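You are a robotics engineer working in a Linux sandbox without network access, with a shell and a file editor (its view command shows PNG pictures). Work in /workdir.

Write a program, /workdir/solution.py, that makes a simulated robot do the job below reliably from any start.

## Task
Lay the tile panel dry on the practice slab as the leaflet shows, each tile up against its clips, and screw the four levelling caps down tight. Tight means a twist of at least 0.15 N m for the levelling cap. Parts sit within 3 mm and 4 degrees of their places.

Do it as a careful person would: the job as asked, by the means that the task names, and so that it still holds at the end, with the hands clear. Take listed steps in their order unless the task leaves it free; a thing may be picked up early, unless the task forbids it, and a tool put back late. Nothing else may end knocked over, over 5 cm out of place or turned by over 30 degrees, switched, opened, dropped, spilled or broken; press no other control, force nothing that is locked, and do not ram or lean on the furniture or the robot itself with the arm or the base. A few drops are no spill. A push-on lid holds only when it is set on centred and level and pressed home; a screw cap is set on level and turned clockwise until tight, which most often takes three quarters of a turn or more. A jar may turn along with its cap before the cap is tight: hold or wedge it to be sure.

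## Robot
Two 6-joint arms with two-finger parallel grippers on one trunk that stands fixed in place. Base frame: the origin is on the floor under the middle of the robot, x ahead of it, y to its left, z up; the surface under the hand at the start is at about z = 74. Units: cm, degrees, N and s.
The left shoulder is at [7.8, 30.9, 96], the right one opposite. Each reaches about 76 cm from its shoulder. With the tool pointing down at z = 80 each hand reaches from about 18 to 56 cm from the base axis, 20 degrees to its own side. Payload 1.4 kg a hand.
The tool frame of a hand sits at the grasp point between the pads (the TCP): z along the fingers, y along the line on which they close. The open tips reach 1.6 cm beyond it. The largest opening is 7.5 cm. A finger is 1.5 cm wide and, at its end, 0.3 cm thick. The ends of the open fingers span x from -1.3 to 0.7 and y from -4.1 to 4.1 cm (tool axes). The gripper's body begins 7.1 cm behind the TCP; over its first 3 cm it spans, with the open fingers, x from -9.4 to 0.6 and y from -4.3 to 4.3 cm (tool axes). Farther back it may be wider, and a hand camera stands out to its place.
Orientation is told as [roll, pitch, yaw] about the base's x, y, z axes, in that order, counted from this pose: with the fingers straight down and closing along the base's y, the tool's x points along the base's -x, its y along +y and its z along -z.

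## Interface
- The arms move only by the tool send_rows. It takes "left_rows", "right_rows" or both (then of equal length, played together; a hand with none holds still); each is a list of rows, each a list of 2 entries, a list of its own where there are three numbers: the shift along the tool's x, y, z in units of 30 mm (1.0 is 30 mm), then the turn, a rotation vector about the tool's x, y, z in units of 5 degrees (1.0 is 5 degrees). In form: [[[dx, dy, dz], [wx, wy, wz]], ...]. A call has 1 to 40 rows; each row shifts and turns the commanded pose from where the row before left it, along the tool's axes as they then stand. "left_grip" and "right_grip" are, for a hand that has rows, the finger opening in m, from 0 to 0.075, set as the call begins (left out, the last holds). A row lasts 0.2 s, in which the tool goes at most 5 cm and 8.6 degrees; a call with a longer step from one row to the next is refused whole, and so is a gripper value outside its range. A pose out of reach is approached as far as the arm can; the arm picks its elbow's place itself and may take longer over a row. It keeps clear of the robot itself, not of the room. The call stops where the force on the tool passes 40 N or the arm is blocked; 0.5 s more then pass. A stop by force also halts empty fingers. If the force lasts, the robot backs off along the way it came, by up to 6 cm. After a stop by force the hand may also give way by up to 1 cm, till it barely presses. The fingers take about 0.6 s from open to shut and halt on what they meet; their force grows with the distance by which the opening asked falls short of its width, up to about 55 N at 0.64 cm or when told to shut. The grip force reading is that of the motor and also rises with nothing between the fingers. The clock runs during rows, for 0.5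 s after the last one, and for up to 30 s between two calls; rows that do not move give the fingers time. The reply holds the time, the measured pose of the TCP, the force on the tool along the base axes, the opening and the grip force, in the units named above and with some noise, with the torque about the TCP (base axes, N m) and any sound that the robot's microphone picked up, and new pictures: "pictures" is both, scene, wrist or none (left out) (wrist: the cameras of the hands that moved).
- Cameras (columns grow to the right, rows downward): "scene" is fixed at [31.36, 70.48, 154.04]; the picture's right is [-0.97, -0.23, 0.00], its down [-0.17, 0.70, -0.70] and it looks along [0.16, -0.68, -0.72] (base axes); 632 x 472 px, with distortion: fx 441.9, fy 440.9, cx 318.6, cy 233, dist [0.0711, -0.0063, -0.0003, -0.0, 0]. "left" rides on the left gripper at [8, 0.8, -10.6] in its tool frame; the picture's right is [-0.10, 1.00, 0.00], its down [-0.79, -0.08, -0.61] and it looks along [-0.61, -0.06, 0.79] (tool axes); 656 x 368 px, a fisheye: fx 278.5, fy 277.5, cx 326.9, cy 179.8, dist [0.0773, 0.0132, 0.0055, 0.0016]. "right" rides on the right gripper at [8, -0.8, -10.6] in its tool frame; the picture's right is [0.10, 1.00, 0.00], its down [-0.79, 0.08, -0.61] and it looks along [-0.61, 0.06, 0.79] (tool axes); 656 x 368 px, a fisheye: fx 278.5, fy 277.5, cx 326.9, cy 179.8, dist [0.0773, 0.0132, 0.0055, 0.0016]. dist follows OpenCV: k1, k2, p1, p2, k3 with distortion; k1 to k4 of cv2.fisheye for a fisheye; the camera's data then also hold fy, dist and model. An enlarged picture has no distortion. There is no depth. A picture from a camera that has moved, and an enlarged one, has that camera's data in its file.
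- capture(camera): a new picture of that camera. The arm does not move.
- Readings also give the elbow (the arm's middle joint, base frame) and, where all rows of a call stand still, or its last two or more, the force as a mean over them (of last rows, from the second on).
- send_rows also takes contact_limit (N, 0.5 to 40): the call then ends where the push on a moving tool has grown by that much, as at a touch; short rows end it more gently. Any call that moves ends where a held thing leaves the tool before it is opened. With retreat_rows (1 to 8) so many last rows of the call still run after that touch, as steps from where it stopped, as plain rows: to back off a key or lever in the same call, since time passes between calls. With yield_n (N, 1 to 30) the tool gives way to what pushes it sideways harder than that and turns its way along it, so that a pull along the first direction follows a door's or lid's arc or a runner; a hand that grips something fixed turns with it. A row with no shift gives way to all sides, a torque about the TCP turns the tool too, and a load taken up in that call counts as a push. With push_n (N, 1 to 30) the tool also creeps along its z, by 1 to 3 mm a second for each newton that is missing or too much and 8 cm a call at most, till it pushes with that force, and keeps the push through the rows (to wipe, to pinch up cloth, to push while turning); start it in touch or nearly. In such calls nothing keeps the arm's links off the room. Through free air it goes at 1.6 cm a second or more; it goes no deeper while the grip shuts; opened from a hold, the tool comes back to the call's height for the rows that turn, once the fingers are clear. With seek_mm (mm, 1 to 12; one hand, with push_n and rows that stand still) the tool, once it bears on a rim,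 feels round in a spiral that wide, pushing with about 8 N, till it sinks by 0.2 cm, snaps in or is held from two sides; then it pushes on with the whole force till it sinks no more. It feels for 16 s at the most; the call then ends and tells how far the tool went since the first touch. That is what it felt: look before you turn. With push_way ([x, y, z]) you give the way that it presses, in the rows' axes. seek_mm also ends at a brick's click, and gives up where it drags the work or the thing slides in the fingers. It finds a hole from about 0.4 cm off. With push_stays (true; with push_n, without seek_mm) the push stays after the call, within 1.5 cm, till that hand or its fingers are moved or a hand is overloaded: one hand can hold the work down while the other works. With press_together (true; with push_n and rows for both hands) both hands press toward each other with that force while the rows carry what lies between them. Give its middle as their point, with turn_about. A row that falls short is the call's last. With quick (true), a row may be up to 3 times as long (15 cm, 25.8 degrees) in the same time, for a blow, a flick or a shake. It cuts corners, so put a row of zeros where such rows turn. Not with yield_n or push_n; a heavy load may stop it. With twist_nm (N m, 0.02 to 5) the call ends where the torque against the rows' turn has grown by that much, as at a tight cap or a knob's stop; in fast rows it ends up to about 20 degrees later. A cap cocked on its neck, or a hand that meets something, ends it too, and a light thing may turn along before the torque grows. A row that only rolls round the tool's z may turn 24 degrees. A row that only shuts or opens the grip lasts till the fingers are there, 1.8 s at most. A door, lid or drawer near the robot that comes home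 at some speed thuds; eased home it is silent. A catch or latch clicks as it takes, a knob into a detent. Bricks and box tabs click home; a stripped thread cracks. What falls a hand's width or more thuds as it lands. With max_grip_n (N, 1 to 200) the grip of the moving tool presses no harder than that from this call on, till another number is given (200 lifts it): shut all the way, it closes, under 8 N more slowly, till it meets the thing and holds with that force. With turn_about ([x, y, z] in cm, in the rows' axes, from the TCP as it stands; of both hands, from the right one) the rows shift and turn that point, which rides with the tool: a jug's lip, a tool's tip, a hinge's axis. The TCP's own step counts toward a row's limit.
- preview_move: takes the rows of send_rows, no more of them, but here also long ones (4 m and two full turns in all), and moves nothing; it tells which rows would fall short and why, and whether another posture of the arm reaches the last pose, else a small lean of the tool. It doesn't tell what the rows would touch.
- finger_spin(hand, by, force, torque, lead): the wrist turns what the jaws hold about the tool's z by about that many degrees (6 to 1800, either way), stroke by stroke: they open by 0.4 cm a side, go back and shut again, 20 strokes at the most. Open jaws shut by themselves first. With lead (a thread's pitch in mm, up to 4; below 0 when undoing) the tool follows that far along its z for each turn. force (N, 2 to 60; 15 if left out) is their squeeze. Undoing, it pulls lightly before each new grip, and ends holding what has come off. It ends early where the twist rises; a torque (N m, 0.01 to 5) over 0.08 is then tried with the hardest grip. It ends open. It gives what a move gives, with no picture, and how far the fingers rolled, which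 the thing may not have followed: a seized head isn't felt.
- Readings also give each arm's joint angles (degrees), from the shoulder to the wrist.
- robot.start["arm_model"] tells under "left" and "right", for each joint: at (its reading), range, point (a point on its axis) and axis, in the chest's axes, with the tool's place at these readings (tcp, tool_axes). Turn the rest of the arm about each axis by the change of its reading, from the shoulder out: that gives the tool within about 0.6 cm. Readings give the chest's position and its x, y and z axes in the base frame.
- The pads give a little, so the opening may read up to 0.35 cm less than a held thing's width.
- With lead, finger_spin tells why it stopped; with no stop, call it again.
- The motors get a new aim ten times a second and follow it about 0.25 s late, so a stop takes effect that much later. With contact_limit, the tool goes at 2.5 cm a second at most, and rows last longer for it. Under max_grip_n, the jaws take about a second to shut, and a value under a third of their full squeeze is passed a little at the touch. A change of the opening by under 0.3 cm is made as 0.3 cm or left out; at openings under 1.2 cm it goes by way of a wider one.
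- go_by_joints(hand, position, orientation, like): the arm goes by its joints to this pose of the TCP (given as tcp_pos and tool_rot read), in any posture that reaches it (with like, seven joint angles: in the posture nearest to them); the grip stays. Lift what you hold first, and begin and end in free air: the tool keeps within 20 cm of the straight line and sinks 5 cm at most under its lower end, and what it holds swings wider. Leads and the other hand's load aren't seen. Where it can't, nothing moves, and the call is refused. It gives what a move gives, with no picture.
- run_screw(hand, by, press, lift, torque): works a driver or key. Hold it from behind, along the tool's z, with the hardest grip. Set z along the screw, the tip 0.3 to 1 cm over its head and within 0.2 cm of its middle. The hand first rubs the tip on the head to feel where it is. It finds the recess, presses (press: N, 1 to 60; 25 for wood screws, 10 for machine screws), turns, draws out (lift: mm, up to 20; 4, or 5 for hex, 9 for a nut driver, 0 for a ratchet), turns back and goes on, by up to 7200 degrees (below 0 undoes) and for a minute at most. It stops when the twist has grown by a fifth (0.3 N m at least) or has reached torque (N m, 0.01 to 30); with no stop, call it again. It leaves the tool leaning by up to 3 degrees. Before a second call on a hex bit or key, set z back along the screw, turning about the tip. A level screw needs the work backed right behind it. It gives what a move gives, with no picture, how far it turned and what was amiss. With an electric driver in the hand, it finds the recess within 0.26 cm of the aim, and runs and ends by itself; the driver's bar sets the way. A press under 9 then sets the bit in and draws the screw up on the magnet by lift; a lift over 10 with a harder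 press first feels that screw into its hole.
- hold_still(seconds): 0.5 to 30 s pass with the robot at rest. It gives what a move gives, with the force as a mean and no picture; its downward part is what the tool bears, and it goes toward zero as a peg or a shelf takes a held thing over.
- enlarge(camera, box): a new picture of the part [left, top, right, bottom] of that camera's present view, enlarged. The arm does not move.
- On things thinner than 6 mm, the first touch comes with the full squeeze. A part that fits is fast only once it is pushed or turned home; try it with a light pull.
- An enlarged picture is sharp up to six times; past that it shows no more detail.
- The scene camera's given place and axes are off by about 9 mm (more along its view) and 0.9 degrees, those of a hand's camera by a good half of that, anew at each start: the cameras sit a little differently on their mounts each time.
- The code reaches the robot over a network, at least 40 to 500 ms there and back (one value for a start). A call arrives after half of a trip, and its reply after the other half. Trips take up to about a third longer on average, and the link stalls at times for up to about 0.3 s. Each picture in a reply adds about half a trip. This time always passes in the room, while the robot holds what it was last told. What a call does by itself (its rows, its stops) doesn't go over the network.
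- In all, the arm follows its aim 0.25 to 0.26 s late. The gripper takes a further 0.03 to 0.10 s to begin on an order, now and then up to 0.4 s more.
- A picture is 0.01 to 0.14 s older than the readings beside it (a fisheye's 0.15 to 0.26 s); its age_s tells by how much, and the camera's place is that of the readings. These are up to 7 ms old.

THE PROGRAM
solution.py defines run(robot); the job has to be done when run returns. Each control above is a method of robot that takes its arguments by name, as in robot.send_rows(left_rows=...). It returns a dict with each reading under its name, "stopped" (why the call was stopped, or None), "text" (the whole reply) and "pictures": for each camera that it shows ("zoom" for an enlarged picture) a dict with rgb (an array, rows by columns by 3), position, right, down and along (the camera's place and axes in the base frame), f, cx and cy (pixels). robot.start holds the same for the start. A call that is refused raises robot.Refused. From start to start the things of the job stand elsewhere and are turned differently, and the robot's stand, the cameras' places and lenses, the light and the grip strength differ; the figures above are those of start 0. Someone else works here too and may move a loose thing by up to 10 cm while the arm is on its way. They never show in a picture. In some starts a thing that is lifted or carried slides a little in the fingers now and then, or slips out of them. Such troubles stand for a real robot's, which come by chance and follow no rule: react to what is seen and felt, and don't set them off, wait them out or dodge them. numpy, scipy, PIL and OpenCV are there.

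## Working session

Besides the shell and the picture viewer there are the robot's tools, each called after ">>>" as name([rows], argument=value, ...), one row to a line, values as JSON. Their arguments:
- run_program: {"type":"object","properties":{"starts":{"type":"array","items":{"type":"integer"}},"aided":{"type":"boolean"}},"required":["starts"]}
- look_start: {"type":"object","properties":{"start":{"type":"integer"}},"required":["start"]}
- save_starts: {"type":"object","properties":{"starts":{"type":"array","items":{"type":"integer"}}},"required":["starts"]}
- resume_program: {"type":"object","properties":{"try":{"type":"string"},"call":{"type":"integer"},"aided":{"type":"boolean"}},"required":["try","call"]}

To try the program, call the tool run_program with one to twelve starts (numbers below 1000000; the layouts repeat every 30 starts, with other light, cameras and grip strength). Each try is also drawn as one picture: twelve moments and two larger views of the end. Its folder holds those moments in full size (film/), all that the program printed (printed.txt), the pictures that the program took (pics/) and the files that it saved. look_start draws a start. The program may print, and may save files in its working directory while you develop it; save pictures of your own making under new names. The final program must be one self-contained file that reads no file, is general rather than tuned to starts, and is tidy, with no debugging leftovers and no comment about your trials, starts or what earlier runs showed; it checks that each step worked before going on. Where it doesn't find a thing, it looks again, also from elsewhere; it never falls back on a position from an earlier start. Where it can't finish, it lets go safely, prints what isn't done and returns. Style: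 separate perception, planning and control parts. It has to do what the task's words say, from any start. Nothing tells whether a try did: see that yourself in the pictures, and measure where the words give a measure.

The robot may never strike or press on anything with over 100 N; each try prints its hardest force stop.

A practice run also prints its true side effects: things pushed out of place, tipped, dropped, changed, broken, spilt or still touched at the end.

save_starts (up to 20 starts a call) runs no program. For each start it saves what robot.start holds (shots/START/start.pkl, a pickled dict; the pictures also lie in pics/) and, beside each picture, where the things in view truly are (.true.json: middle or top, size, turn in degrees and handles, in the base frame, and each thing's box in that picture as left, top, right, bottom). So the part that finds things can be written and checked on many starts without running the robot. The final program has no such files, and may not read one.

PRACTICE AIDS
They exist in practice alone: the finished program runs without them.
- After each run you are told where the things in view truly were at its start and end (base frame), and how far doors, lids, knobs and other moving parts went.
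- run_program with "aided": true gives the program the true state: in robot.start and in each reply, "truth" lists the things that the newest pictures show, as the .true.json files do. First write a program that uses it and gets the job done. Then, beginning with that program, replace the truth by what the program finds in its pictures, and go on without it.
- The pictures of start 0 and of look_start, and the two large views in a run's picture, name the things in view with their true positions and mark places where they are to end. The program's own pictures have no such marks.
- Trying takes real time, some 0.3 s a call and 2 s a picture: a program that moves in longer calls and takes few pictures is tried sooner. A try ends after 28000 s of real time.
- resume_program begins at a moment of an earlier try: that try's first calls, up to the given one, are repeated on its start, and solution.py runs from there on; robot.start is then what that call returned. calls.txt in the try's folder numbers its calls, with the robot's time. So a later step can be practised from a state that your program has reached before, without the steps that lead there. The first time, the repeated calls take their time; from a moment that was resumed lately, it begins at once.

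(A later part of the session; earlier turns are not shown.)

>>> run_program(starts=[210,211,212,215,218,221,223,225,227,230,231,237], aided=false)

```text
start 210: the program ran to its end; ended at 2112 s after 944 calls; force stops 0; side effects: none; picture: runs/023_start210/film.png
truly, at the start (base frame, cm): black brick tile middle [42.3, -33.3, 75.7], turned -1.0 degrees; white brick tile middle [44.3, 30.4, 75.7], turned -1.0 degrees; white brick tile middle [57.1, 38.3, 75.7], turned 1.0 degrees; white brick tile middle [39.3, -42.2, 75.7], turned -36.0 degrees; green brick tile middle [44.4, 38.4, 75.7], turned -1.0 degrees; green brick tile middle [38.7, 19.8, 75.7], turned -86.0 degrees; white brick tile middle [56.9, 22.3, 75.7], turned -3.0 degrees; green brick tile middle [57.0, 30.3, 75.7], turned -1.0 degrees; green brick tile middle [42.1, -25.3, 75.7], turned 3.0 degrees; levelling clip middle [52.3, -24.4, 76.8], turned 1.0 degrees; levelling clip middle [52.4, -30.2, 76.8], turned 1.0 degrees; levelling clip middle [52.5, -35.9, 76.8], turned 1.0 degrees; levelling clip middle [50.8, -44.4, 76.8], turned 74.0 degrees; edge trim middle [61.7, -43.9, 75.9], turned -173.0 degrees; edge trim middle [65.0, -32.8, 75.9], turned 1.0 degrees; levelling cap middle [67.1, 39.1, 76.9], turned -91.0 degrees
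truly, at the end (base frame, cm): black brick tile middle [55.0, -1.0, 76.7], turned 91.0 degrees; white brick tile middle [60.4, -1.1, 76.7], turned -90.0 degrees; white brick tile middle [55.0, 9.5, 76.7], turned -89.0 degrees; white brick tile middle [55.0, -11.3, 76.7], turned -90.0 degrees; green brick tile middle [60.5, 9.3, 76.7], turned 89.0 degrees; green brick tile middle [49.8, -11.4, 76.7], turned -88.0 degrees; white brick tile middle [49.5, -0.9, 76.7], turned -90.0 degrees; green brick tile middle [49.7, 9.5, 76.7], turned -90.0 degrees; green brick tile middle [60.2, -11.5, 76.7], turned -90.0 degrees; edge trim middle [55.1, 15.0, 76.5], turned 90.0 degrees; edge trim middle [55.1, -17.0, 76.5], turned -90.0 degrees; levelling cap middle [52.3, 4.2, 78.9], turned -123.0 degrees; levelling cap middle [57.7, 4.2, 78.9], turned -110.0 degrees; levelling cap middle [52.3, -6.2, 78.9], turned -93.0 degrees; levelling cap middle [57.7, -6.2, 78.9], turned -93.0 degrees; clip board middle [52.0, -33.1, 74.6], turned -89.0 degrees
The panel is laid and its caps are tight.

start 211: the program ran to its end; ended at 1936 s after 889 calls; force stops 0; side effects: none; picture: runs/023_start211/film.png
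truly, at the start (base frame, cm): black brick tile middle [38.8, -28.6, 75.7], turned -4.0 degrees; white brick tile middle [39.6, 35.2, 75.7], turned -1.0 degrees; white brick tile middle [52.5, 42.9, 75.7], turned 1.0 degrees; white brick tile middle [38.5, -36.6, 75.7], turned -4.0 degrees; green brick tile middle [39.8, 43.2, 75.7], turned -1.0 degrees; green brick tile middle [39.4, 27.2, 75.7], turned 1.0 degrees; white brick tile middle [52.1, 26.9, 75.7], turned -3.0 degrees; green brick tile middle [52.3, 34.9, 75.7], turned -1.0 degrees; green brick tile middle [39.1, -20.6, 75.7], turned 0.0 degrees; levelling clip middle [51.0, -18.9, 76.8], turned -3.0 degrees; levelling clip middle [49.1, -26.1, 76.8], turned -2.0 degrees; levelling clip middle [49.9, -32.0, 76.8], turned 113.0 degrees; levelling clip middle [48.9, -39.4, 76.8], turned -126.0 degrees; edge trim middle [56.0, -29.2, 75.9], turned -2.0 degrees; edge trim middle [59.5, -29.2, 75.9], turned -177.0 degrees; levelling cap middle [62.5, 43.7, 76.9], turned -91.0 degrees
truly, at the end (base frame, cm): black brick tile middle [50.0, 4.0, 76.7], turned 90.0 degrees; white brick tile middle [50.0, 14.4, 76.7], turned -89.0 degrees; white brick tile middle [55.4, 4.0, 76.7], turned -90.0 degrees; white brick tile middle [50.1, -6.4, 76.7], turned 91.0 degrees; green brick tile middle [55.5, 14.3, 76.7], turned -90.0 degrees; green brick tile middle [44.6, -6.3, 76.7], turned -90.0 degrees; white brick tile middle [44.7, 4.0, 76.7], turned -90.0 degrees; green brick tile middle [44.7, 14.4, 76.7], turned -91.0 degrees; green brick tile middle [55.3, -6.5, 76.7], turned 89.0 degrees; levelling clip middle [47.3, 9.2, 77.5], turned -92.0 degrees; edge trim middle [50.1, -12.0, 76.5], turned -90.0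 degrees; edge trim middle [50.1, 20.0, 76.5], turned -90.0 degrees; levelling cap middle [47.3, 9.2, 78.9], turned -107.0 degrees; levelling cap middle [47.3, -1.2, 78.9], turned -168.0 degrees; levelling cap middle [52.7, -1.2, 78.9], turned -112.0 degrees; levelling cap middle [52.7, 9.2, 78.9], turned -112.0 degrees
The panel is laid and its caps are tight.

start 212: the program ran to its end; ended at 2261 s after 987 calls; force stops 0; side effects: none; picture: runs/023_start212/film.png
truly, at the start (base frame, cm): black brick tile middle [42.2, -37.2, 75.7], turned -2.0 degrees; white brick tile middle [44.3, 26.0, 75.7], turned 0.0 degrees; white brick tile middle [57.0, 34.0, 75.7], turned 2.0 degrees; white brick tile middle [37.6, -47.6, 75.7], turned 131.0 degrees; green brick tile middle [44.3, 34.0, 75.7], turned 0.0 degrees; green brick tile middle [44.3, 18.0, 75.7], turned 2.0 degrees; white brick tile middle [57.0, 18.0, 75.7], turned -2.0 degrees; green brick tile middle [57.0, 26.0, 75.7], turned 0.0 degrees; green brick tile middle [42.2, -29.2, 75.7], turned 2.0 degrees; levelling clip middle [52.3, -27.3, 76.8], turned 84.0 degrees; levelling clip middle [52.4, -34.3, 76.8], turned 0.0 degrees; levelling clip middle [52.4, -40.1, 76.8], turned 0.0 degrees; levelling clip middle [49.5, -46.1, 76.8], turned -180.0 degrees; edge trim middle [58.2, -34.7, 75.9], turned -166.0 degrees; edge trim middle [64.9, -37.2, 75.9], turned 0.0 degrees; levelling cap middle [67.0, 35.0, 76.9], turned -90.0 degrees
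truly, at the end (base frame, cm): black brick tile middle [55.0, -6.0, 76.7], turned 90.0 degrees; white brick tile middle [60.4, -6.0, 76.7], turned -90.0 degrees; white brick tile middle [54.9, 4.5, 76.7], turned -89.0 degrees; white brick tile middle [55.1, -16.4, 76.7], turned -88.0 degrees; green brick tile middle [49.7, -16.4, 76.7], turned -88.0 degrees; green brick tile middle [49.6, 4.5, 76.7], turned -90.0 degrees; white brick tile middle [49.5, -6.0, 76.7], turned -89.0 degrees; green brick tile middle [60.3, 4.4, 76.7], turned -89.0 degrees; green brick tile middle [60.3, -16.5, 76.7], turned -90.0 degrees; levelling clip middle [57.7, -11.2, 77.5], turned 87.0 degrees; edge trim middle [55.1, 10.0, 76.5], turned -90.0 degrees; edge trim middle [55.1, -22.0, 76.5], turned 90.0 degrees; levelling cap middle [57.7, -11.2, 78.9], turned -89.0 degrees; levelling cap middle [52.3, -11.2, 78.9], turned -138.0 degrees; levelling cap middle [57.7, -0.8, 78.9], turned -123.0 degrees; levelling cap middle [52.3, -0.8, 78.9], turned -131.0 degrees
The panel is laid and its caps are tight.

start 215: the program ran to its end; ended at 2401 s after 1280 calls; force stops 0; side effects: none; picture: runs/023_start215/film.png
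truly, at the start (base frame, cm): black brick tile middle [38.2, -34.5, 75.7], turned 3.0 degrees; white brick tile middle [40.8, 30.7, 75.7], turned 0.0 degrees; white brick tile middle [53.6, 38.6, 75.7], turned 2.0 degrees; white brick tile middle [38.9, -42.4, 75.7], turned 3.0 degrees; green brick tile middle [40.9, 38.7, 75.7], turned 0.0 degrees; green brick tile middle [40.7, 22.7, 75.7], turned 2.0 degrees; white brick tile middle [52.2, 20.8, 75.7], turned 177.0 degrees; green brick tile middle [53.5, 30.6, 75.7], turned 0.0 degrees; green brick tile middle [37.5, -26.5, 75.7], turned 7.0 degrees; levelling clip middle [47.9, -23.6, 76.8], turned -36.0 degrees; levelling clip middle [48.1, -30.6, 76.8], turned 5.0 degrees; levelling clip middle [50.2, -35.6, 76.8], turned 58.0 degrees; levelling clip middle [52.2, -44.4, 76.8], turned -165.0 degrees; edge trim middle [55.3, -32.9, 75.9], turned 5.0 degrees; edge trim middle [60.8, -32.4, 75.9], turned 5.0 degrees; levelling cap middle [63.6, 39.5, 76.9], turned -90.0 degrees
truly, at the end (base frame, cm): black brick tile middle [50.1, -0.9, 76.7], turned 90.0 degrees; white brick tile middle [55.4, -0.9, 76.7], turned -90.0 degrees; white brick tile middle [50.0, 9.4, 76.7], turned -90.0 degrees; white brick tile middle [50.2, -11.4, 76.7], turned 92.0 degrees; green brick tile middle [55.4, 9.3, 76.7], turned -90.0 degrees; green brick tile middle [53.2, -11.4, 77.7], turned 0.0 degrees; white brick tile middle [44.7, -0.9, 76.7], turned 90.0 degrees; green brick tile middle [57.3, -21.0, 75.6], turned 1.0 degrees; green brick tile middle [55.4, -11.2, 76.7], turned 90.0 degrees; levelling clip middle [52.7, -6.1, 77.5], turned 90.0 degrees; levelling clip middle [47.4, -6.1, 77.5], turned 89.0 degrees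; levelling clip middle [52.7, 4.2, 77.5], turned 90.0 degrees; levelling clip middle [47.4, 4.3, 77.5], turned -90.0 degrees; edge trim middle [50.1, 15.0, 76.5], turned 90.0 degrees; edge trim middle [50.1, -17.0, 76.5], turned -90.0 degrees; levelling cap middle [63.6, 39.5, 76.9], turned -90.0 degrees
Not done: the green tile in the near row at y = 10 is not in place; the green tile in the near row at y = -10 is not in place; the cap at x = 3, y = 5 is not in place; the cap at x = 3, y = -5 is not in place; the cap at x = -3, y = 5 is not in place; the cap at x = -3, y = -5 is not in place.

start 218: the program ran to its end; ended at 2353 s after 1002 calls; force stops 0; side effects: none; picture: runs/023_start218/film.png
truly, at the start (base frame, cm): black brick tile middle [37.6, -42.4, 75.7], turned -4.0 degrees; white brick tile middle [39.3, 21.0, 75.7], turned 0.0 degrees; white brick tile middle [52.0, 29.0, 75.7], turned 2.0 degrees; white brick tile middle [37.3, -50.4, 75.7], turned -4.0 degrees; green brick tile middle [39.3, 29.0, 75.7], turned 0.0 degrees; green brick tile middle [32.7, 12.0, 75.7], turned 88.0 degrees; white brick tile middle [52.0, 13.0, 75.7], turned -2.0 degrees; green brick tile middle [52.0, 21.0, 75.7], turned 0.0 degrees; green brick tile middle [37.9, -34.5, 75.7], turned 0.0 degrees; levelling clip middle [48.7, -33.0, 76.8], turned -56.0 degrees; levelling clip middle [47.9, -39.9, 76.8], turned -2.0 degrees; levelling clip middle [49.8, -45.7, 76.8], turned 52.0 degrees; levelling clip middle [48.1, -53.7, 76.8], turned -141.0 degrees; edge trim middle [54.8, -43.0, 75.9], turned -2.0 degrees; edge trim middle [61.0, -45.1, 75.9], turned -170.0 degrees; levelling cap middle [62.0, 30.0, 76.9], turned -90.0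 degrees
truly, at the end (base frame, cm): black brick tile middle [50.0, -11.0, 76.7], turned 90.0 degrees; white brick tile middle [50.0, -21.4, 76.7], turned -90.0 degrees; white brick tile middle [55.4, -11.1, 76.7], turned -91.0 degrees; white brick tile middle [50.0, -0.6, 76.7], turned 90.0 degrees; green brick tile middle [44.7, -21.4, 76.7], turned -89.0 degrees; green brick tile middle [55.5, -0.7, 76.7], turned 90.0 degrees; white brick tile middle [44.6, -11.0, 76.7], turned -89.0 degrees; green brick tile middle [44.7, -0.6, 76.7], turned -91.0 degrees; green brick tile middle [55.2, -21.5, 76.7], turned -91.0 degrees; levelling clip middle [47.3, -16.2, 77.5], turned 88.0 degrees; levelling clip middle [52.7, -16.2, 77.5], turned 88.0 degrees; edge trim middle [50.1, 4.9, 76.5], turned 90.0 degrees; edge trim middle [50.1, -27.0, 76.5], turned -90.0 degrees; levelling cap middle [52.7, -16.2, 78.9], turned 118.0 degrees; levelling cap middle [47.3, -16.2, 78.9], turned -175.0 degrees; levelling cap middle [52.7, -5.8, 78.9], turned -126.0 degrees
The panel is laid and its caps are tight.

start 221: the program ran to its end; ended at 1398 s after 893 calls; force stops 0; side effects: none; picture: runs/023_start221/film.png
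truly, at the start (base frame, cm): black brick tile middle [32.3, -27.7, 75.7], turned -6.0 degrees; white brick tile middle [34.3, 36.0, 75.7], turned 0.0 degrees; white brick tile middle [47.0, 44.0, 75.7], turned 2.0 degrees; white brick tile middle [30.0, -38.8, 75.7], turned -104.0 degrees; green brick tile middle [34.3, 44.0, 75.7], turned 0.0 degrees; green brick tile middle [26.4, 24.6, 75.3], turned -92.0 degrees; white brick tile middle [47.0, 28.0, 75.7], turned -2.0 degrees; green brick tile middle [47.0, 36.0, 75.7], turned 0.0 degrees; green brick tile middle [32.9, -19.8, 75.7], turned -2.0 degrees; levelling clip middle [43.1, -19.8, 76.8], turned -4.0 degrees; levelling clip middle [41.4, -24.7, 76.8], turned -93.0 degrees; levelling clip middle [42.3, -31.4, 76.8], turned -4.0 degrees; levelling clip middle [40.0, -39.7, 76.8], turned -149.0 degrees; edge trim middle [49.5, -29.0, 75.9], turned -4.0 degrees; edge trim middle [54.9, -29.4, 75.9], turned -4.0 degrees; levelling cap middle [57.0, 45.0, 76.9], turned -90.0 degrees
truly, at the end (base frame, cm): black brick tile middle [45.3, 4.0, 76.7], turned 88.0 degrees; white brick tile middle [34.3, 36.0, 75.7], turned 0.0 degrees; white brick tile middle [47.0, 44.0, 75.7], turned 2.0 degrees; white brick tile middle [30.0, -38.8, 75.7], turned -104.0 degrees; green brick tile middle [34.3, 44.0, 75.7], turned 0.0 degrees; green brick tile middle [26.4, 24.6, 75.3], turned -92.0 degrees; white brick tile middle [47.0, 28.0, 75.7], turned -2.0 degrees; green brick tile middle [47.0, 36.0, 75.7], turned 0.0 degrees; green brick tile middle [32.9, -19.8, 75.7], turned -2.0 degrees; levelling clip middle [47.7, -1.2, 77.5], turned 90.0 degrees; levelling clip middle [42.3, 9.2, 77.5], turned 90.0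 degrees; levelling clip middle [36.5, -6.5, 77.8], turned 90.0 degrees; levelling clip middle [42.3, -1.2, 77.5], turned -90.0 degrees; edge trim middle [45.1, 19.9, 76.5], turned -90.0 degrees; edge trim middle [44.9, -12.0, 76.5], turned -90.0 degrees; levelling cap middle [57.0, 45.0, 76.9], turned -90.0 degrees
Not done: the clip at x = 3, y = 5 is not in place; the white tile in the middle row at y = 10 is not in place; the black tile in the middle row at y = 0 is not in place; the white tile in the middle row at y = -10 is not in place; the green tile in the far row at y = 10 is not in place; the white tile in the far row at y = 0 is not in place; the green tile in the far row at y = -10 is not in place; the green tile in the near row at y = 10 is not in place; the white tile in the near row at y = 0 is not in place; the green tile in the near row at y = -10 is not in place; the cap at x = 3, y = 5 is not in place; the cap at x = 3, y = -5 is not in place; the cap at x = -3, y = 5 is not in place; the cap at x = -3, y = -5 is not in place.

start 223: the program ran to its end; ended at 2080 s after 909 calls; force stops 0; side effects: none; picture: runs/023_start223/film.png
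truly, at the start (base frame, cm): black brick tile middle [37.5, -28.8, 75.7], turned -4.0 degrees; white brick tile middle [39.3, 36.0, 75.7], turned 0.0 degrees; white brick tile middle [52.0, 44.0, 75.7], turned 2.0 degrees; white brick tile middle [33.4, -39.5, 75.7], turned 19.0 degrees; green brick tile middle [39.3, 44.0, 75.7], turned 0.0 degrees; green brick tile middle [39.3, 28.0, 75.7], turned 2.0 degrees; white brick tile middle [52.0, 28.0, 75.7], turned -2.0 degrees; green brick tile middle [52.0, 36.0, 75.7], turned 0.0 degrees; green brick tile middle [37.7, -20.8, 75.7], turned 0.0 degrees; levelling clip middle [51.8, -19.6, 76.8], turned -148.0 degrees; levelling clip middle [47.8, -26.2, 76.8], turned -2.0 degrees; levelling clip middle [47.6, -32.0, 76.8], turned -2.0 degrees; levelling clip middle [43.7, -39.4, 76.8], turned 179.0 degrees; edge trim middle [53.4, -35.4, 75.9], turned -4.0 degrees; edge trim middle [61.0, -36.5, 75.9], turned -4.0 degrees; levelling cap middle [62.0, 45.0, 76.9], turned -90.0 degrees
truly, at the end (base frame, cm): black brick tile middle [50.0, 4.0, 76.7], turned 90.0 degrees; white brick tile middle [49.9, 14.4, 76.7], turned -89.0 degrees; white brick tile middle [55.3, 4.0, 76.7], turned -90.0 degrees; white brick tile middle [50.1, -6.3, 76.7], turned 91.0 degrees; green brick tile middle [44.6, 14.4, 76.7], turned -90.0 degrees; green brick tile middle [44.6, -6.3, 76.7], turned -89.0 degrees; white brick tile middle [44.6, 4.0, 76.7], turned -90.0 degrees; green brick tile middle [55.4, 14.4, 76.7], turned -89.0 degrees; green brick tile middle [55.4, -6.4, 76.7], turned 91.0 degrees; levelling clip middle [52.7, 9.2, 77.5], turned -92.0 degrees; levelling clip middle [47.3, -1.2, 77.5], turned -91.0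 degrees; edge trim middle [50.1, 20.0, 76.5], turned -90.0 degrees; edge trim middle [50.1, -11.9, 76.5], turned 90.0 degrees; levelling cap middle [52.7, 9.2, 78.9], turned -105.0 degrees; levelling cap middle [47.3, 9.2, 78.9], turned -104.0 degrees; levelling cap middle [47.3, -1.2, 78.9], turned -96.0 degrees
The panel is laid and its caps are tight.

start 225: the program ran to its end; ended at 2005 s after 982 calls; force stops 0; side effects: none; picture: runs/023_start225/film.png
truly, at the start (base frame, cm): black brick tile middle [42.4, -27.3, 75.7], turned -4.0 degrees; white brick tile middle [44.3, 36.0, 75.7], turned 0.0 degrees; white brick tile middle [57.0, 44.0, 75.7], turned 2.0 degrees; white brick tile middle [37.8, -37.8, 75.7], turned 83.0 degrees; green brick tile middle [44.3, 44.0, 75.7], turned 0.0 degrees; green brick tile middle [44.3, 28.0, 75.7], turned 2.0 degrees; white brick tile middle [57.0, 28.0, 75.7], turned -2.0 degrees; green brick tile middle [57.0, 36.0, 75.7], turned 0.0 degrees; green brick tile middle [42.7, -19.3, 75.7], turned 0.0 degrees; levelling clip middle [53.0, -19.1, 76.8], turned -2.0 degrees; levelling clip middle [54.4, -25.3, 76.8], turned 164.0 degrees; levelling clip middle [52.5, -30.6, 76.8], turned -2.0 degrees; levelling clip middle [54.7, -37.5, 76.8], turned -114.0 degrees; edge trim middle [59.6, -28.0, 75.9], turned -2.0 degrees; edge trim middle [65.1, -28.3, 75.9], turned -2.0 degrees; levelling cap middle [67.0, 45.0, 76.9], turned -90.0 degrees
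truly, at the end (base frame, cm): black brick tile middle [55.0, 4.0, 76.7], turned 90.0 degrees; white brick tile middle [55.0, 14.4, 76.7], turned -90.0 degrees; white brick tile middle [60.4, 4.0, 76.7], turned -90.0 degrees; white brick tile middle [55.1, -6.4, 76.7], turned -89.0 degrees; green brick tile middle [49.7, 14.4, 76.7], turned -92.0 degrees; green brick tile middle [60.4, 14.4, 76.7], turned -90.0 degrees; white brick tile middle [49.6, 4.0, 76.7], turned -90.0 degrees; green brick tile middle [49.6, -6.4, 76.7], turned -90.0 degrees; green brick tile middle [60.4, -6.4, 76.7], turned 90.0 degrees; edge trim middle [55.1, 20.0, 76.5], turned 90.0 degrees; edge trim middle [54.9, -12.0, 76.5], turned -90.0 degrees; levelling cap middle [52.3, 9.2, 78.9], turned -109.0 degrees; levelling cap middle [57.6, -1.2, 78.9], turned -107.0 degrees; levelling cap middle [57.7, 9.2, 78.9], turned -106.0 degrees; levelling cap middle [52.3, -1.2, 78.9], turned 148.0 degrees; tile board middle [54.0, 36.0, 74.6], turned -90.0 degrees
The panel is laid and its caps are tight.

start 227: the program ran to its end; ended at 1695 s after 810 calls; force stops 0; side effects: none; picture: runs/023_start227/film.png
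truly, at the start (base frame, cm): black brick tile middle [37.1, -43.5, 75.7], turned -178.0 degrees; white brick tile middle [38.8, 20.2, 75.7], turned 0.0 degrees; white brick tile middle [51.4, 28.3, 75.7], turned 2.0 degrees; white brick tile middle [39.0, -52.3, 75.7], turned 0.0 degrees; green brick tile middle [38.7, 28.2, 75.7], turned 0.0 degrees; green brick tile middle [38.8, 12.2, 75.7], turned 2.0 degrees; white brick tile middle [51.5, 12.3, 75.7], turned -2.0 degrees; green brick tile middle [51.5, 20.3, 75.7], turned 0.0 degrees; green brick tile middle [38.6, -36.3, 75.7], turned 4.0 degrees; levelling clip middle [50.9, -34.2, 76.8], turned 116.0 degrees; levelling clip middle [48.9, -41.1, 76.8], turned 2.0 degrees; levelling clip middle [50.8, -47.6, 76.8], turned -47.0 degrees; levelling clip middle [49.2, -52.7, 76.8], turned 2.0 degrees; edge trim middle [56.0, -43.8, 75.9], turned 2.0 degrees; edge trim middle [61.5, -43.7, 75.9], turned 2.0 degrees; levelling cap middle [61.4, 29.3, 76.9], turned -90.0 degrees
truly, at the end (base frame, cm): black brick tile middle [50.0, -11.0, 76.7], turned -90.0 degrees; white brick tile middle [55.4, -11.0, 76.7], turned 91.0 degrees; white brick tile middle [44.6, -11.0, 76.7], turned -89.0 degrees; white brick tile middle [50.0, -0.6, 76.7], turned 90.0 degrees; green brick tile middle [44.7, -0.5, 76.7], turned -91.0 degrees; green brick tile middle [55.5, -0.7, 76.7], turned 90.0 degrees; white brick tile middle [50.0, -21.4, 76.7], turned 90.0 degrees; green brick tile middle [44.7, -21.4, 76.7], turned -88.0 degrees; green brick tile middle [55.4, -21.4, 76.7], turned -90.0 degrees; levelling clip middle [47.3, -5.8, 77.5], turned 89.0 degrees; edge trim middle [50.1, 5.0, 76.5], turned 90.0 degrees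; edge trim middle [50.1, -27.0, 76.5], turned 90.0 degrees; levelling cap middle [47.3, -5.8, 78.9], turned -102.0 degrees; levelling cap middle [52.7, -5.8, 78.9], turned -127.0 degrees; levelling cap middle [52.7, -16.2, 78.9], turned -96.0 degrees; levelling cap middle [47.3, -16.1, 78.9], turned -150.0 degrees
The panel is laid and its caps are tight.

start 230: the program ran to its end; ended at 2090 s after 969 calls; force stops 0; side effects: none; picture: runs/023_start230/film.png
truly, at the start (base frame, cm): black brick tile middle [38.5, -38.8, 75.7], turned 0.0 degrees; white brick tile middle [36.7, 25.3, 75.7], turned 0.0 degrees; white brick tile middle [49.4, 33.3, 75.7], turned 2.0 degrees; white brick tile middle [38.9, -46.8, 75.7], turned 0.0 degrees; green brick tile middle [36.7, 33.3, 75.7], turned 0.0 degrees; green brick tile middle [36.7, 17.3, 75.7], turned 2.0 degrees; white brick tile middle [49.4, 17.3, 75.7], turned -2.0 degrees; green brick tile middle [49.4, 25.3, 75.7], turned 0.0 degrees; green brick tile middle [38.2, -30.8, 75.7], turned 4.0 degrees; levelling clip middle [48.4, -29.7, 76.8], turned 2.0 degrees; levelling clip middle [48.6, -35.5, 76.8], turned 2.0 degrees; levelling clip middle [49.5, -44.4, 76.8], turned -171.0 degrees; levelling clip middle [51.0, -50.9, 76.4], turned -153.0 degrees; edge trim middle [56.9, -45.1, 75.9], turned 171.0 degrees; edge trim middle [62.4, -35.0, 75.9], turned 175.0 degrees; levelling cap middle [59.4, 34.3, 76.9], turned -90.0 degrees
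truly, at the end (base frame, cm): black brick tile middle [50.0, -6.0, 76.7], turned 90.0 degrees; white brick tile middle [50.0, 4.4, 76.7], turned -90.0 degrees; white brick tile middle [55.4, -6.1, 76.7], turned -90.0 degrees; white brick tile middle [50.0, -16.5, 76.7], turned 90.0 degrees; green brick tile middle [44.7, 4.4, 76.7], turned -91.0 degrees; green brick tile middle [55.4, 4.4, 76.7], turned -90.0 degrees; white brick tile middle [44.6, -5.9, 76.7], turned -90.0 degrees; green brick tile middle [44.7, -16.3, 76.7], turned -90.0 degrees; green brick tile middle [55.3, -16.4, 76.7], turned -90.0 degrees; edge trim middle [50.1, 10.0, 76.5], turned -90.0 degrees; edge trim middle [50.0, -22.0, 76.5], turned -90.0 degrees; levelling cap middle [52.7, -11.2, 78.9], turned -163.0 degrees; levelling cap middle [52.7, -0.8, 78.9], turned -12.0 degrees; levelling cap middle [47.3, -0.8, 78.9], turned 83.0 degrees; levelling cap middle [47.3, -11.2, 78.9], turned -169.0 degrees; clip board middle [48.2, -38.4, 74.6], turned -88.0 degrees
The panel is laid and its caps are tight.

start 231: the program ran to its end; ended at 2153 s after 875 calls; force stops 0; side effects: none; picture: runs/023_start231/film.png
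truly, at the start (base frame, cm): black brick tile middle [37.9, -22.6, 75.7], turned -1.0 degrees; white brick tile middle [40.1, 39.9, 75.7], turned 1.0 degrees; white brick tile middle [52.5, 48.3, 75.7], turned 3.0 degrees; white brick tile middle [33.3, -29.3, 75.7], turned -177.0 degrees; green brick tile middle [39.8, 47.9, 75.7], turned 1.0 degrees; green brick tile middle [40.3, 31.9, 75.7], turned 3.0 degrees; white brick tile middle [53.0, 32.3, 75.7], turned -1.0 degrees; green brick tile middle [52.8, 40.3, 75.7], turned 1.0 degrees; green brick tile middle [34.1, -14.4, 75.7], turned 2.0 degrees; levelling clip middle [48.0, -13.7, 76.8], turned 1.0 degrees; levelling clip middle [48.1, -19.5, 76.8], turned 1.0 degrees; levelling clip middle [48.2, -25.3, 76.8], turned 1.0 degrees; levelling clip middle [52.0, -33.6, 76.8], turned -160.0 degrees; edge trim middle [55.1, -22.3, 75.9], turned 1.0 degrees; edge trim middle [60.6, -22.2, 75.9], turned 1.0 degrees; levelling cap middle [62.5, 49.5, 76.9], turned -89.0 degrees
truly, at the end (base frame, cm): black brick tile middle [50.0, 9.0, 76.7], turned 90.0 degrees; white brick tile middle [50.0, 19.4, 76.7], turned 90.0 degrees; white brick tile middle [50.0, -1.4, 76.7], turned -89.0 degrees; white brick tile middle [44.6, 9.1, 76.7], turned -89.0 degrees; green brick tile middle [55.3, 19.4, 76.7], turned -90.0 degrees; green brick tile middle [44.6, -1.3, 76.7], turned -89.0 degrees; white brick tile middle [55.4, 9.0, 76.7], turned -90.0 degrees; green brick tile middle [55.5, -1.4, 76.7], turned -90.0 degrees; green brick tile middle [44.7, 19.5, 76.7], turned -90.0 degrees; edge trim middle [50.1, 25.0, 76.5], turned -90.0 degrees; edge trim middle [50.1, -7.0, 76.5], turned -90.0 degrees; levelling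 cap middle [47.3, 3.9, 78.9], turned -119.0 degrees; levelling cap middle [52.7, 14.2, 78.9], turned -104.0 degrees; levelling cap middle [52.7, 3.8, 78.9], turned -122.0 degrees; levelling cap middle [47.3, 14.2, 78.9], turned -123.0 degrees; tile board middle [49.8, 40.2, 74.6], turned -89.0 degrees
The panel is laid and its caps are tight.

start 237: the program ran to its end; ended at 1718 s after 803 calls; force stops 0; side effects: none; picture: runs/023_start237/film.png
truly, at the start (base frame, cm): black brick tile middle [33.1, -29.9, 75.7], turned -1.0 degrees; white brick tile middle [34.3, 36.0, 75.7], turned 0.0 degrees; white brick tile middle [47.0, 44.0, 75.7], turned 2.0 degrees; white brick tile middle [27.7, -39.3, 75.7], turned -1.0 degrees; green brick tile middle [34.3, 44.0, 75.7], turned 0.0 degrees; green brick tile middle [34.3, 28.0, 75.7], turned 2.0 degrees; white brick tile middle [46.7, 27.0, 75.7], turned -23.0 degrees; green brick tile middle [47.0, 36.0, 75.7], turned 0.0 degrees; green brick tile middle [33.0, -21.9, 75.7], turned 3.0 degrees; levelling clip middle [43.2, -21.1, 76.8], turned 1.0 degrees; levelling clip middle [43.3, -26.9, 76.8], turned 1.0 degrees; levelling clip middle [43.3, -32.7, 76.8], turned 1.0 degrees; levelling clip middle [41.5, -38.7, 76.8], turned 77.0 degrees; edge trim middle [52.9, -31.0, 75.9], turned -3.0 degrees; edge trim middle [55.8, -29.7, 75.9], turned 1.0 degrees; levelling cap middle [57.0, 45.0, 76.9], turned -90.0 degrees
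truly, at the end (base frame, cm): black brick tile middle [45.0, 4.0, 76.7], turned 90.0 degrees; white brick tile middle [45.0, -6.4, 76.7], turned -90.0 degrees; white brick tile middle [50.4, 3.9, 76.7], turned -90.0 degrees; white brick tile middle [39.6, 4.0, 76.7], turned 91.0 degrees; green brick tile middle [50.4, 14.4, 76.7], turned -89.0 degrees; green brick tile middle [39.7, -6.4, 76.7], turned -89.0 degrees; white brick tile middle [45.0, 14.3, 76.7], turned -89.0 degrees; green brick tile middle [39.7, 14.4, 76.7], turned -91.0 degrees; green brick tile middle [50.3, -6.4, 76.7], turned 90.0 degrees; levelling clip middle [42.3, 9.2, 77.5], turned 88.0 degrees; edge trim middle [45.1, 20.0, 76.5], turned -90.0 degrees; edge trim middle [45.1, -12.0, 76.5], turned -90.0 degrees; levelling cap middle [42.3, 9.2, 78.9], turned -103.0 degrees; levelling cap middle [47.7, 9.2, 78.9], turned 55.0 degrees; levelling cap middle [42.3, -1.2, 78.9], turned -152.0 degrees; levelling cap middle [47.7, -1.2, 78.9], turned 89.0 degrees
The panel is laid and its caps are tight.
```

View /workdir/runs/023_start215/film.png

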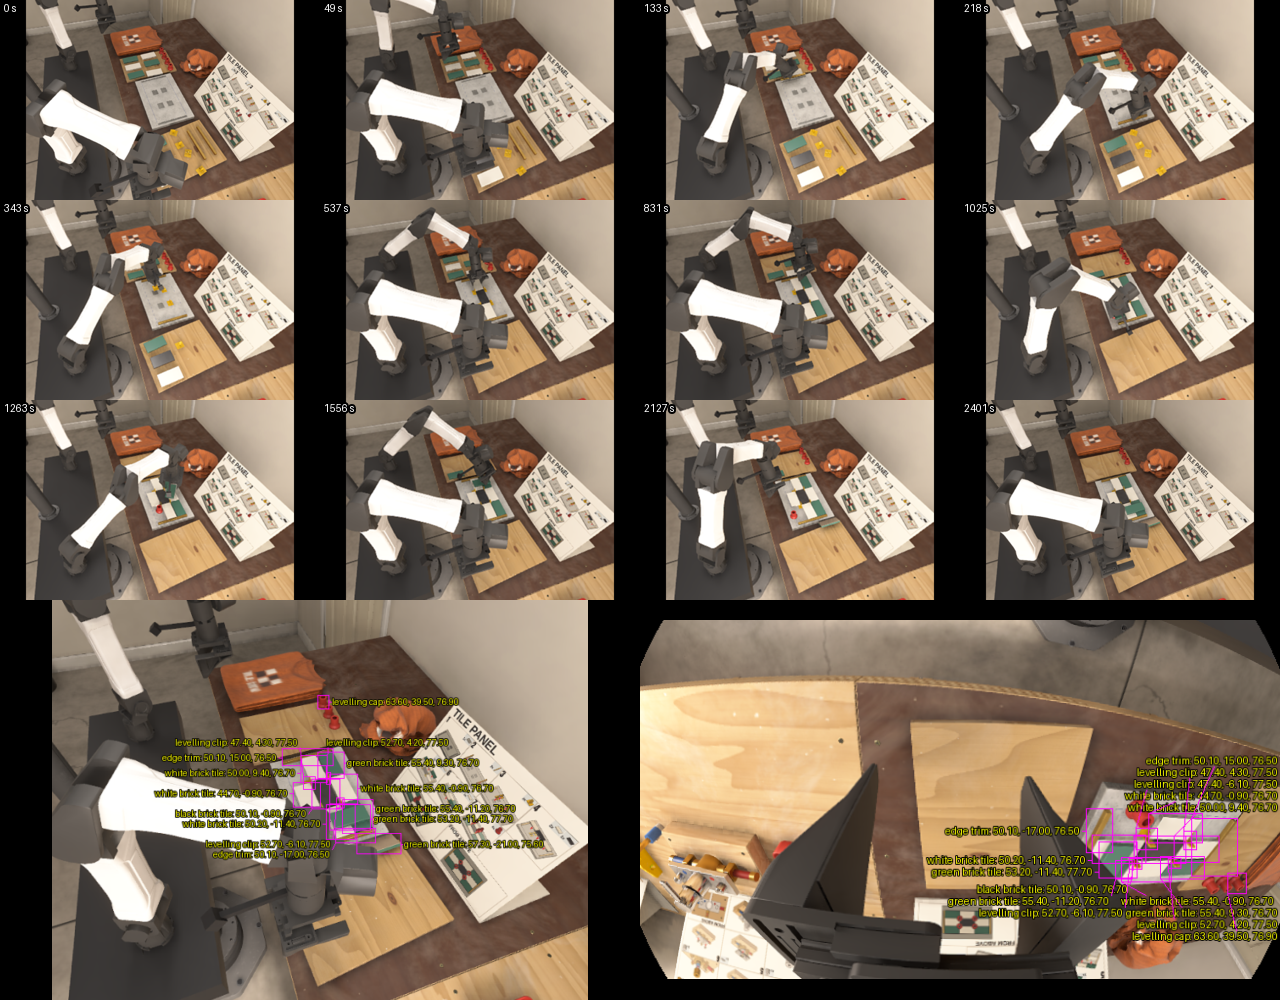

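View /workdir/runs/023_start221/film.png

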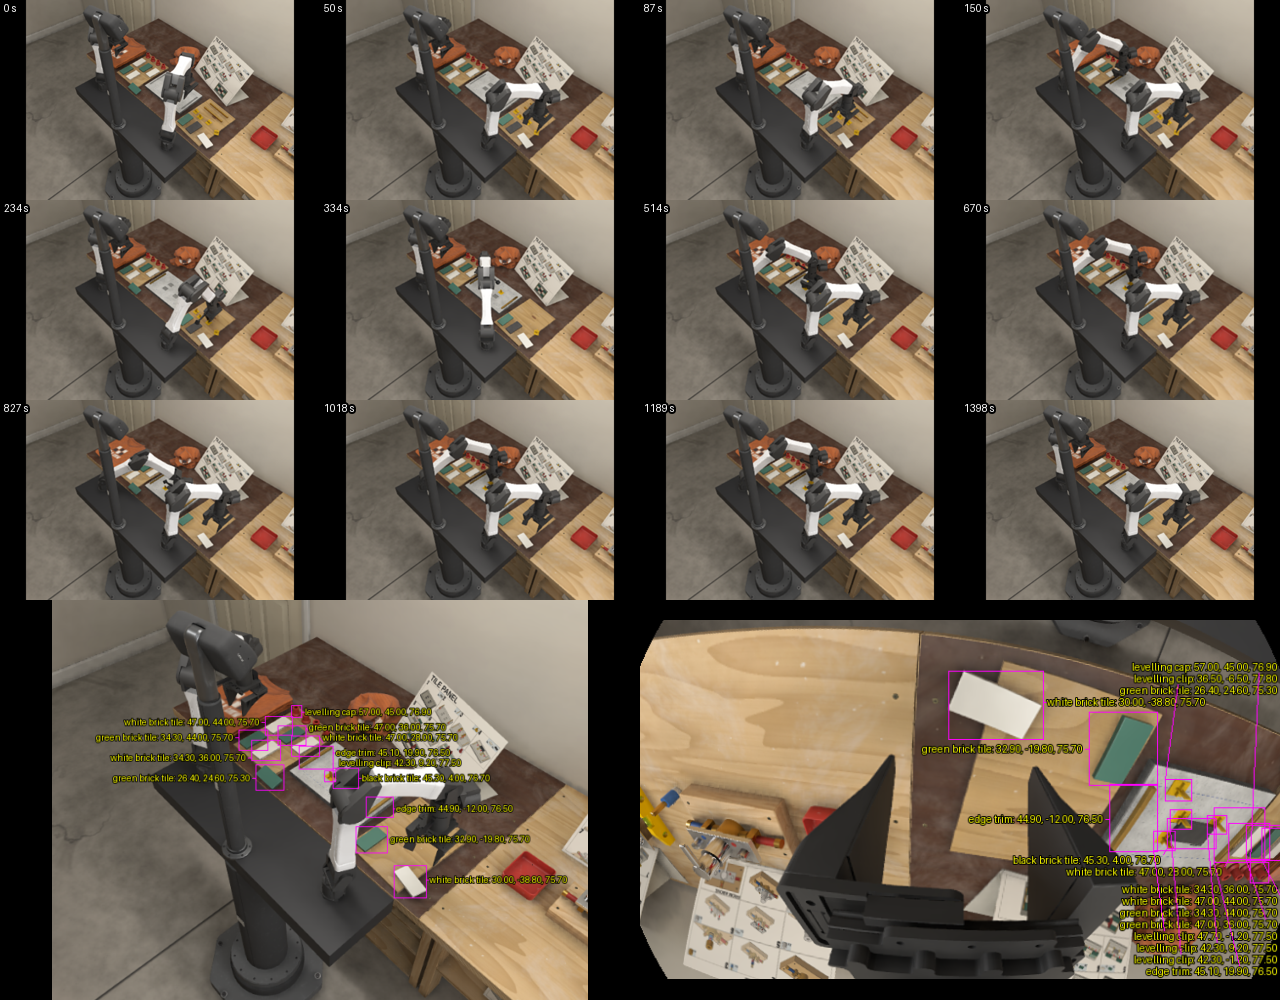

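```bash
cd /workdir; for s in 215 221; do echo == $s; cat runs/023_start$s/printed.txt | cut -c1-400; ls runs/023_start$s; ls runs/023_start$s/pics | wc -l; done; grep -c "left the tool" runs/023_*/calls.txt; head -30 runs/023_start221/calls.txt | cut -c1-250; wc -l dev/src/*
```

```text
== 215
Not done: the green tile in the near row at y = 10 is not in place; the green tile in the near row at y = -10 is not in place; the cap at x = 3, y = 5 is not in place; the cap at x = 3, y = -5 is not in place; the cap at x = -3, y = 5 is not in place; the cap at x = -3, y = -5 is not in place.
calls.txt
film
film.png
pics
printed.txt
solution.py
1030
== 221
Not done: the clip at x = 3, y = 5 is not in place; the white tile in the middle row at y = 10 is not in place; the black tile in the middle row at y = 0 is not in place; the white tile in the middle row at y = -10 is not in place; the green tile in the far row at y = 10 is not in place; the white tile in the far row at y = 0 is not in place; the green tile in the far row at y = -10 is not in plac
calls.txt
film
film.png
pics
printed.txt
solution.py
646
runs/023_start210/calls.txt:0
runs/023_start211/calls.txt:0
runs/023_start212/calls.txt:0
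runs/023_start215/calls.txt:0
runs/023_start218/calls.txt:0
runs/023_start221/calls.txt:0
runs/023_start223/calls.txt:0
runs/023_start225/calls.txt:0
runs/023_start227/calls.txt:0
runs/023_start230/calls.txt:0
runs/023_start231/calls.txt:0
runs/023_start237/calls.txt:0
1 3.1 s send_rows
2 6.5 s send_rows
3 7.4 s send_rows
4 9.9 s send_rows
5 10.7 s send_rows
6 11.0 s enlarge
7 14.1 s send_rows
8 14.9 s send_rows
9 15.2 s enlarge
10 20.2 s send_rows
11 21.1 s send_rows
12 23.9 s send_rows
13 24.7 s send_rows
14 27.7 s send_rows
15 28.5 s send_rows
16 33.4 s send_rows
17 34.3 s send_rows
18 38.6 s send_rows
19 39.5 s send_rows
20 44.0 s send_rows
21 44.8 s send_rows
22 49.6 s send_rows
23 50.4 s go_by_joints
24 53.7 s send_rows
25 54.5 s send_rows
26 57.4 s send_rows
27 58.2 s send_rows
28 58.5 s enlarge
29 61.6 s send_rows
30 62.5 s send_rows
    13 dev/src/00_head.py
   200 dev/src/10_geometry.py
   150 dev/src/20_things.py
   280 dev/src/30_vision.py
   149 dev/src/40_arm_model.py
   145 dev/src/50_search.py
   318 dev/src/55_scene.py
   129 dev/src/60_room.py
   227 dev/src/62_grips.py
   213 dev/src/64_routes.py
    94 dev/src/66_pushes.py
   276 dev/src/70_arm.py
   135 dev/src/80_skills.py
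   294 dev/src/82_hands.py
   250 dev/src/90_job.py
  2873 total
```

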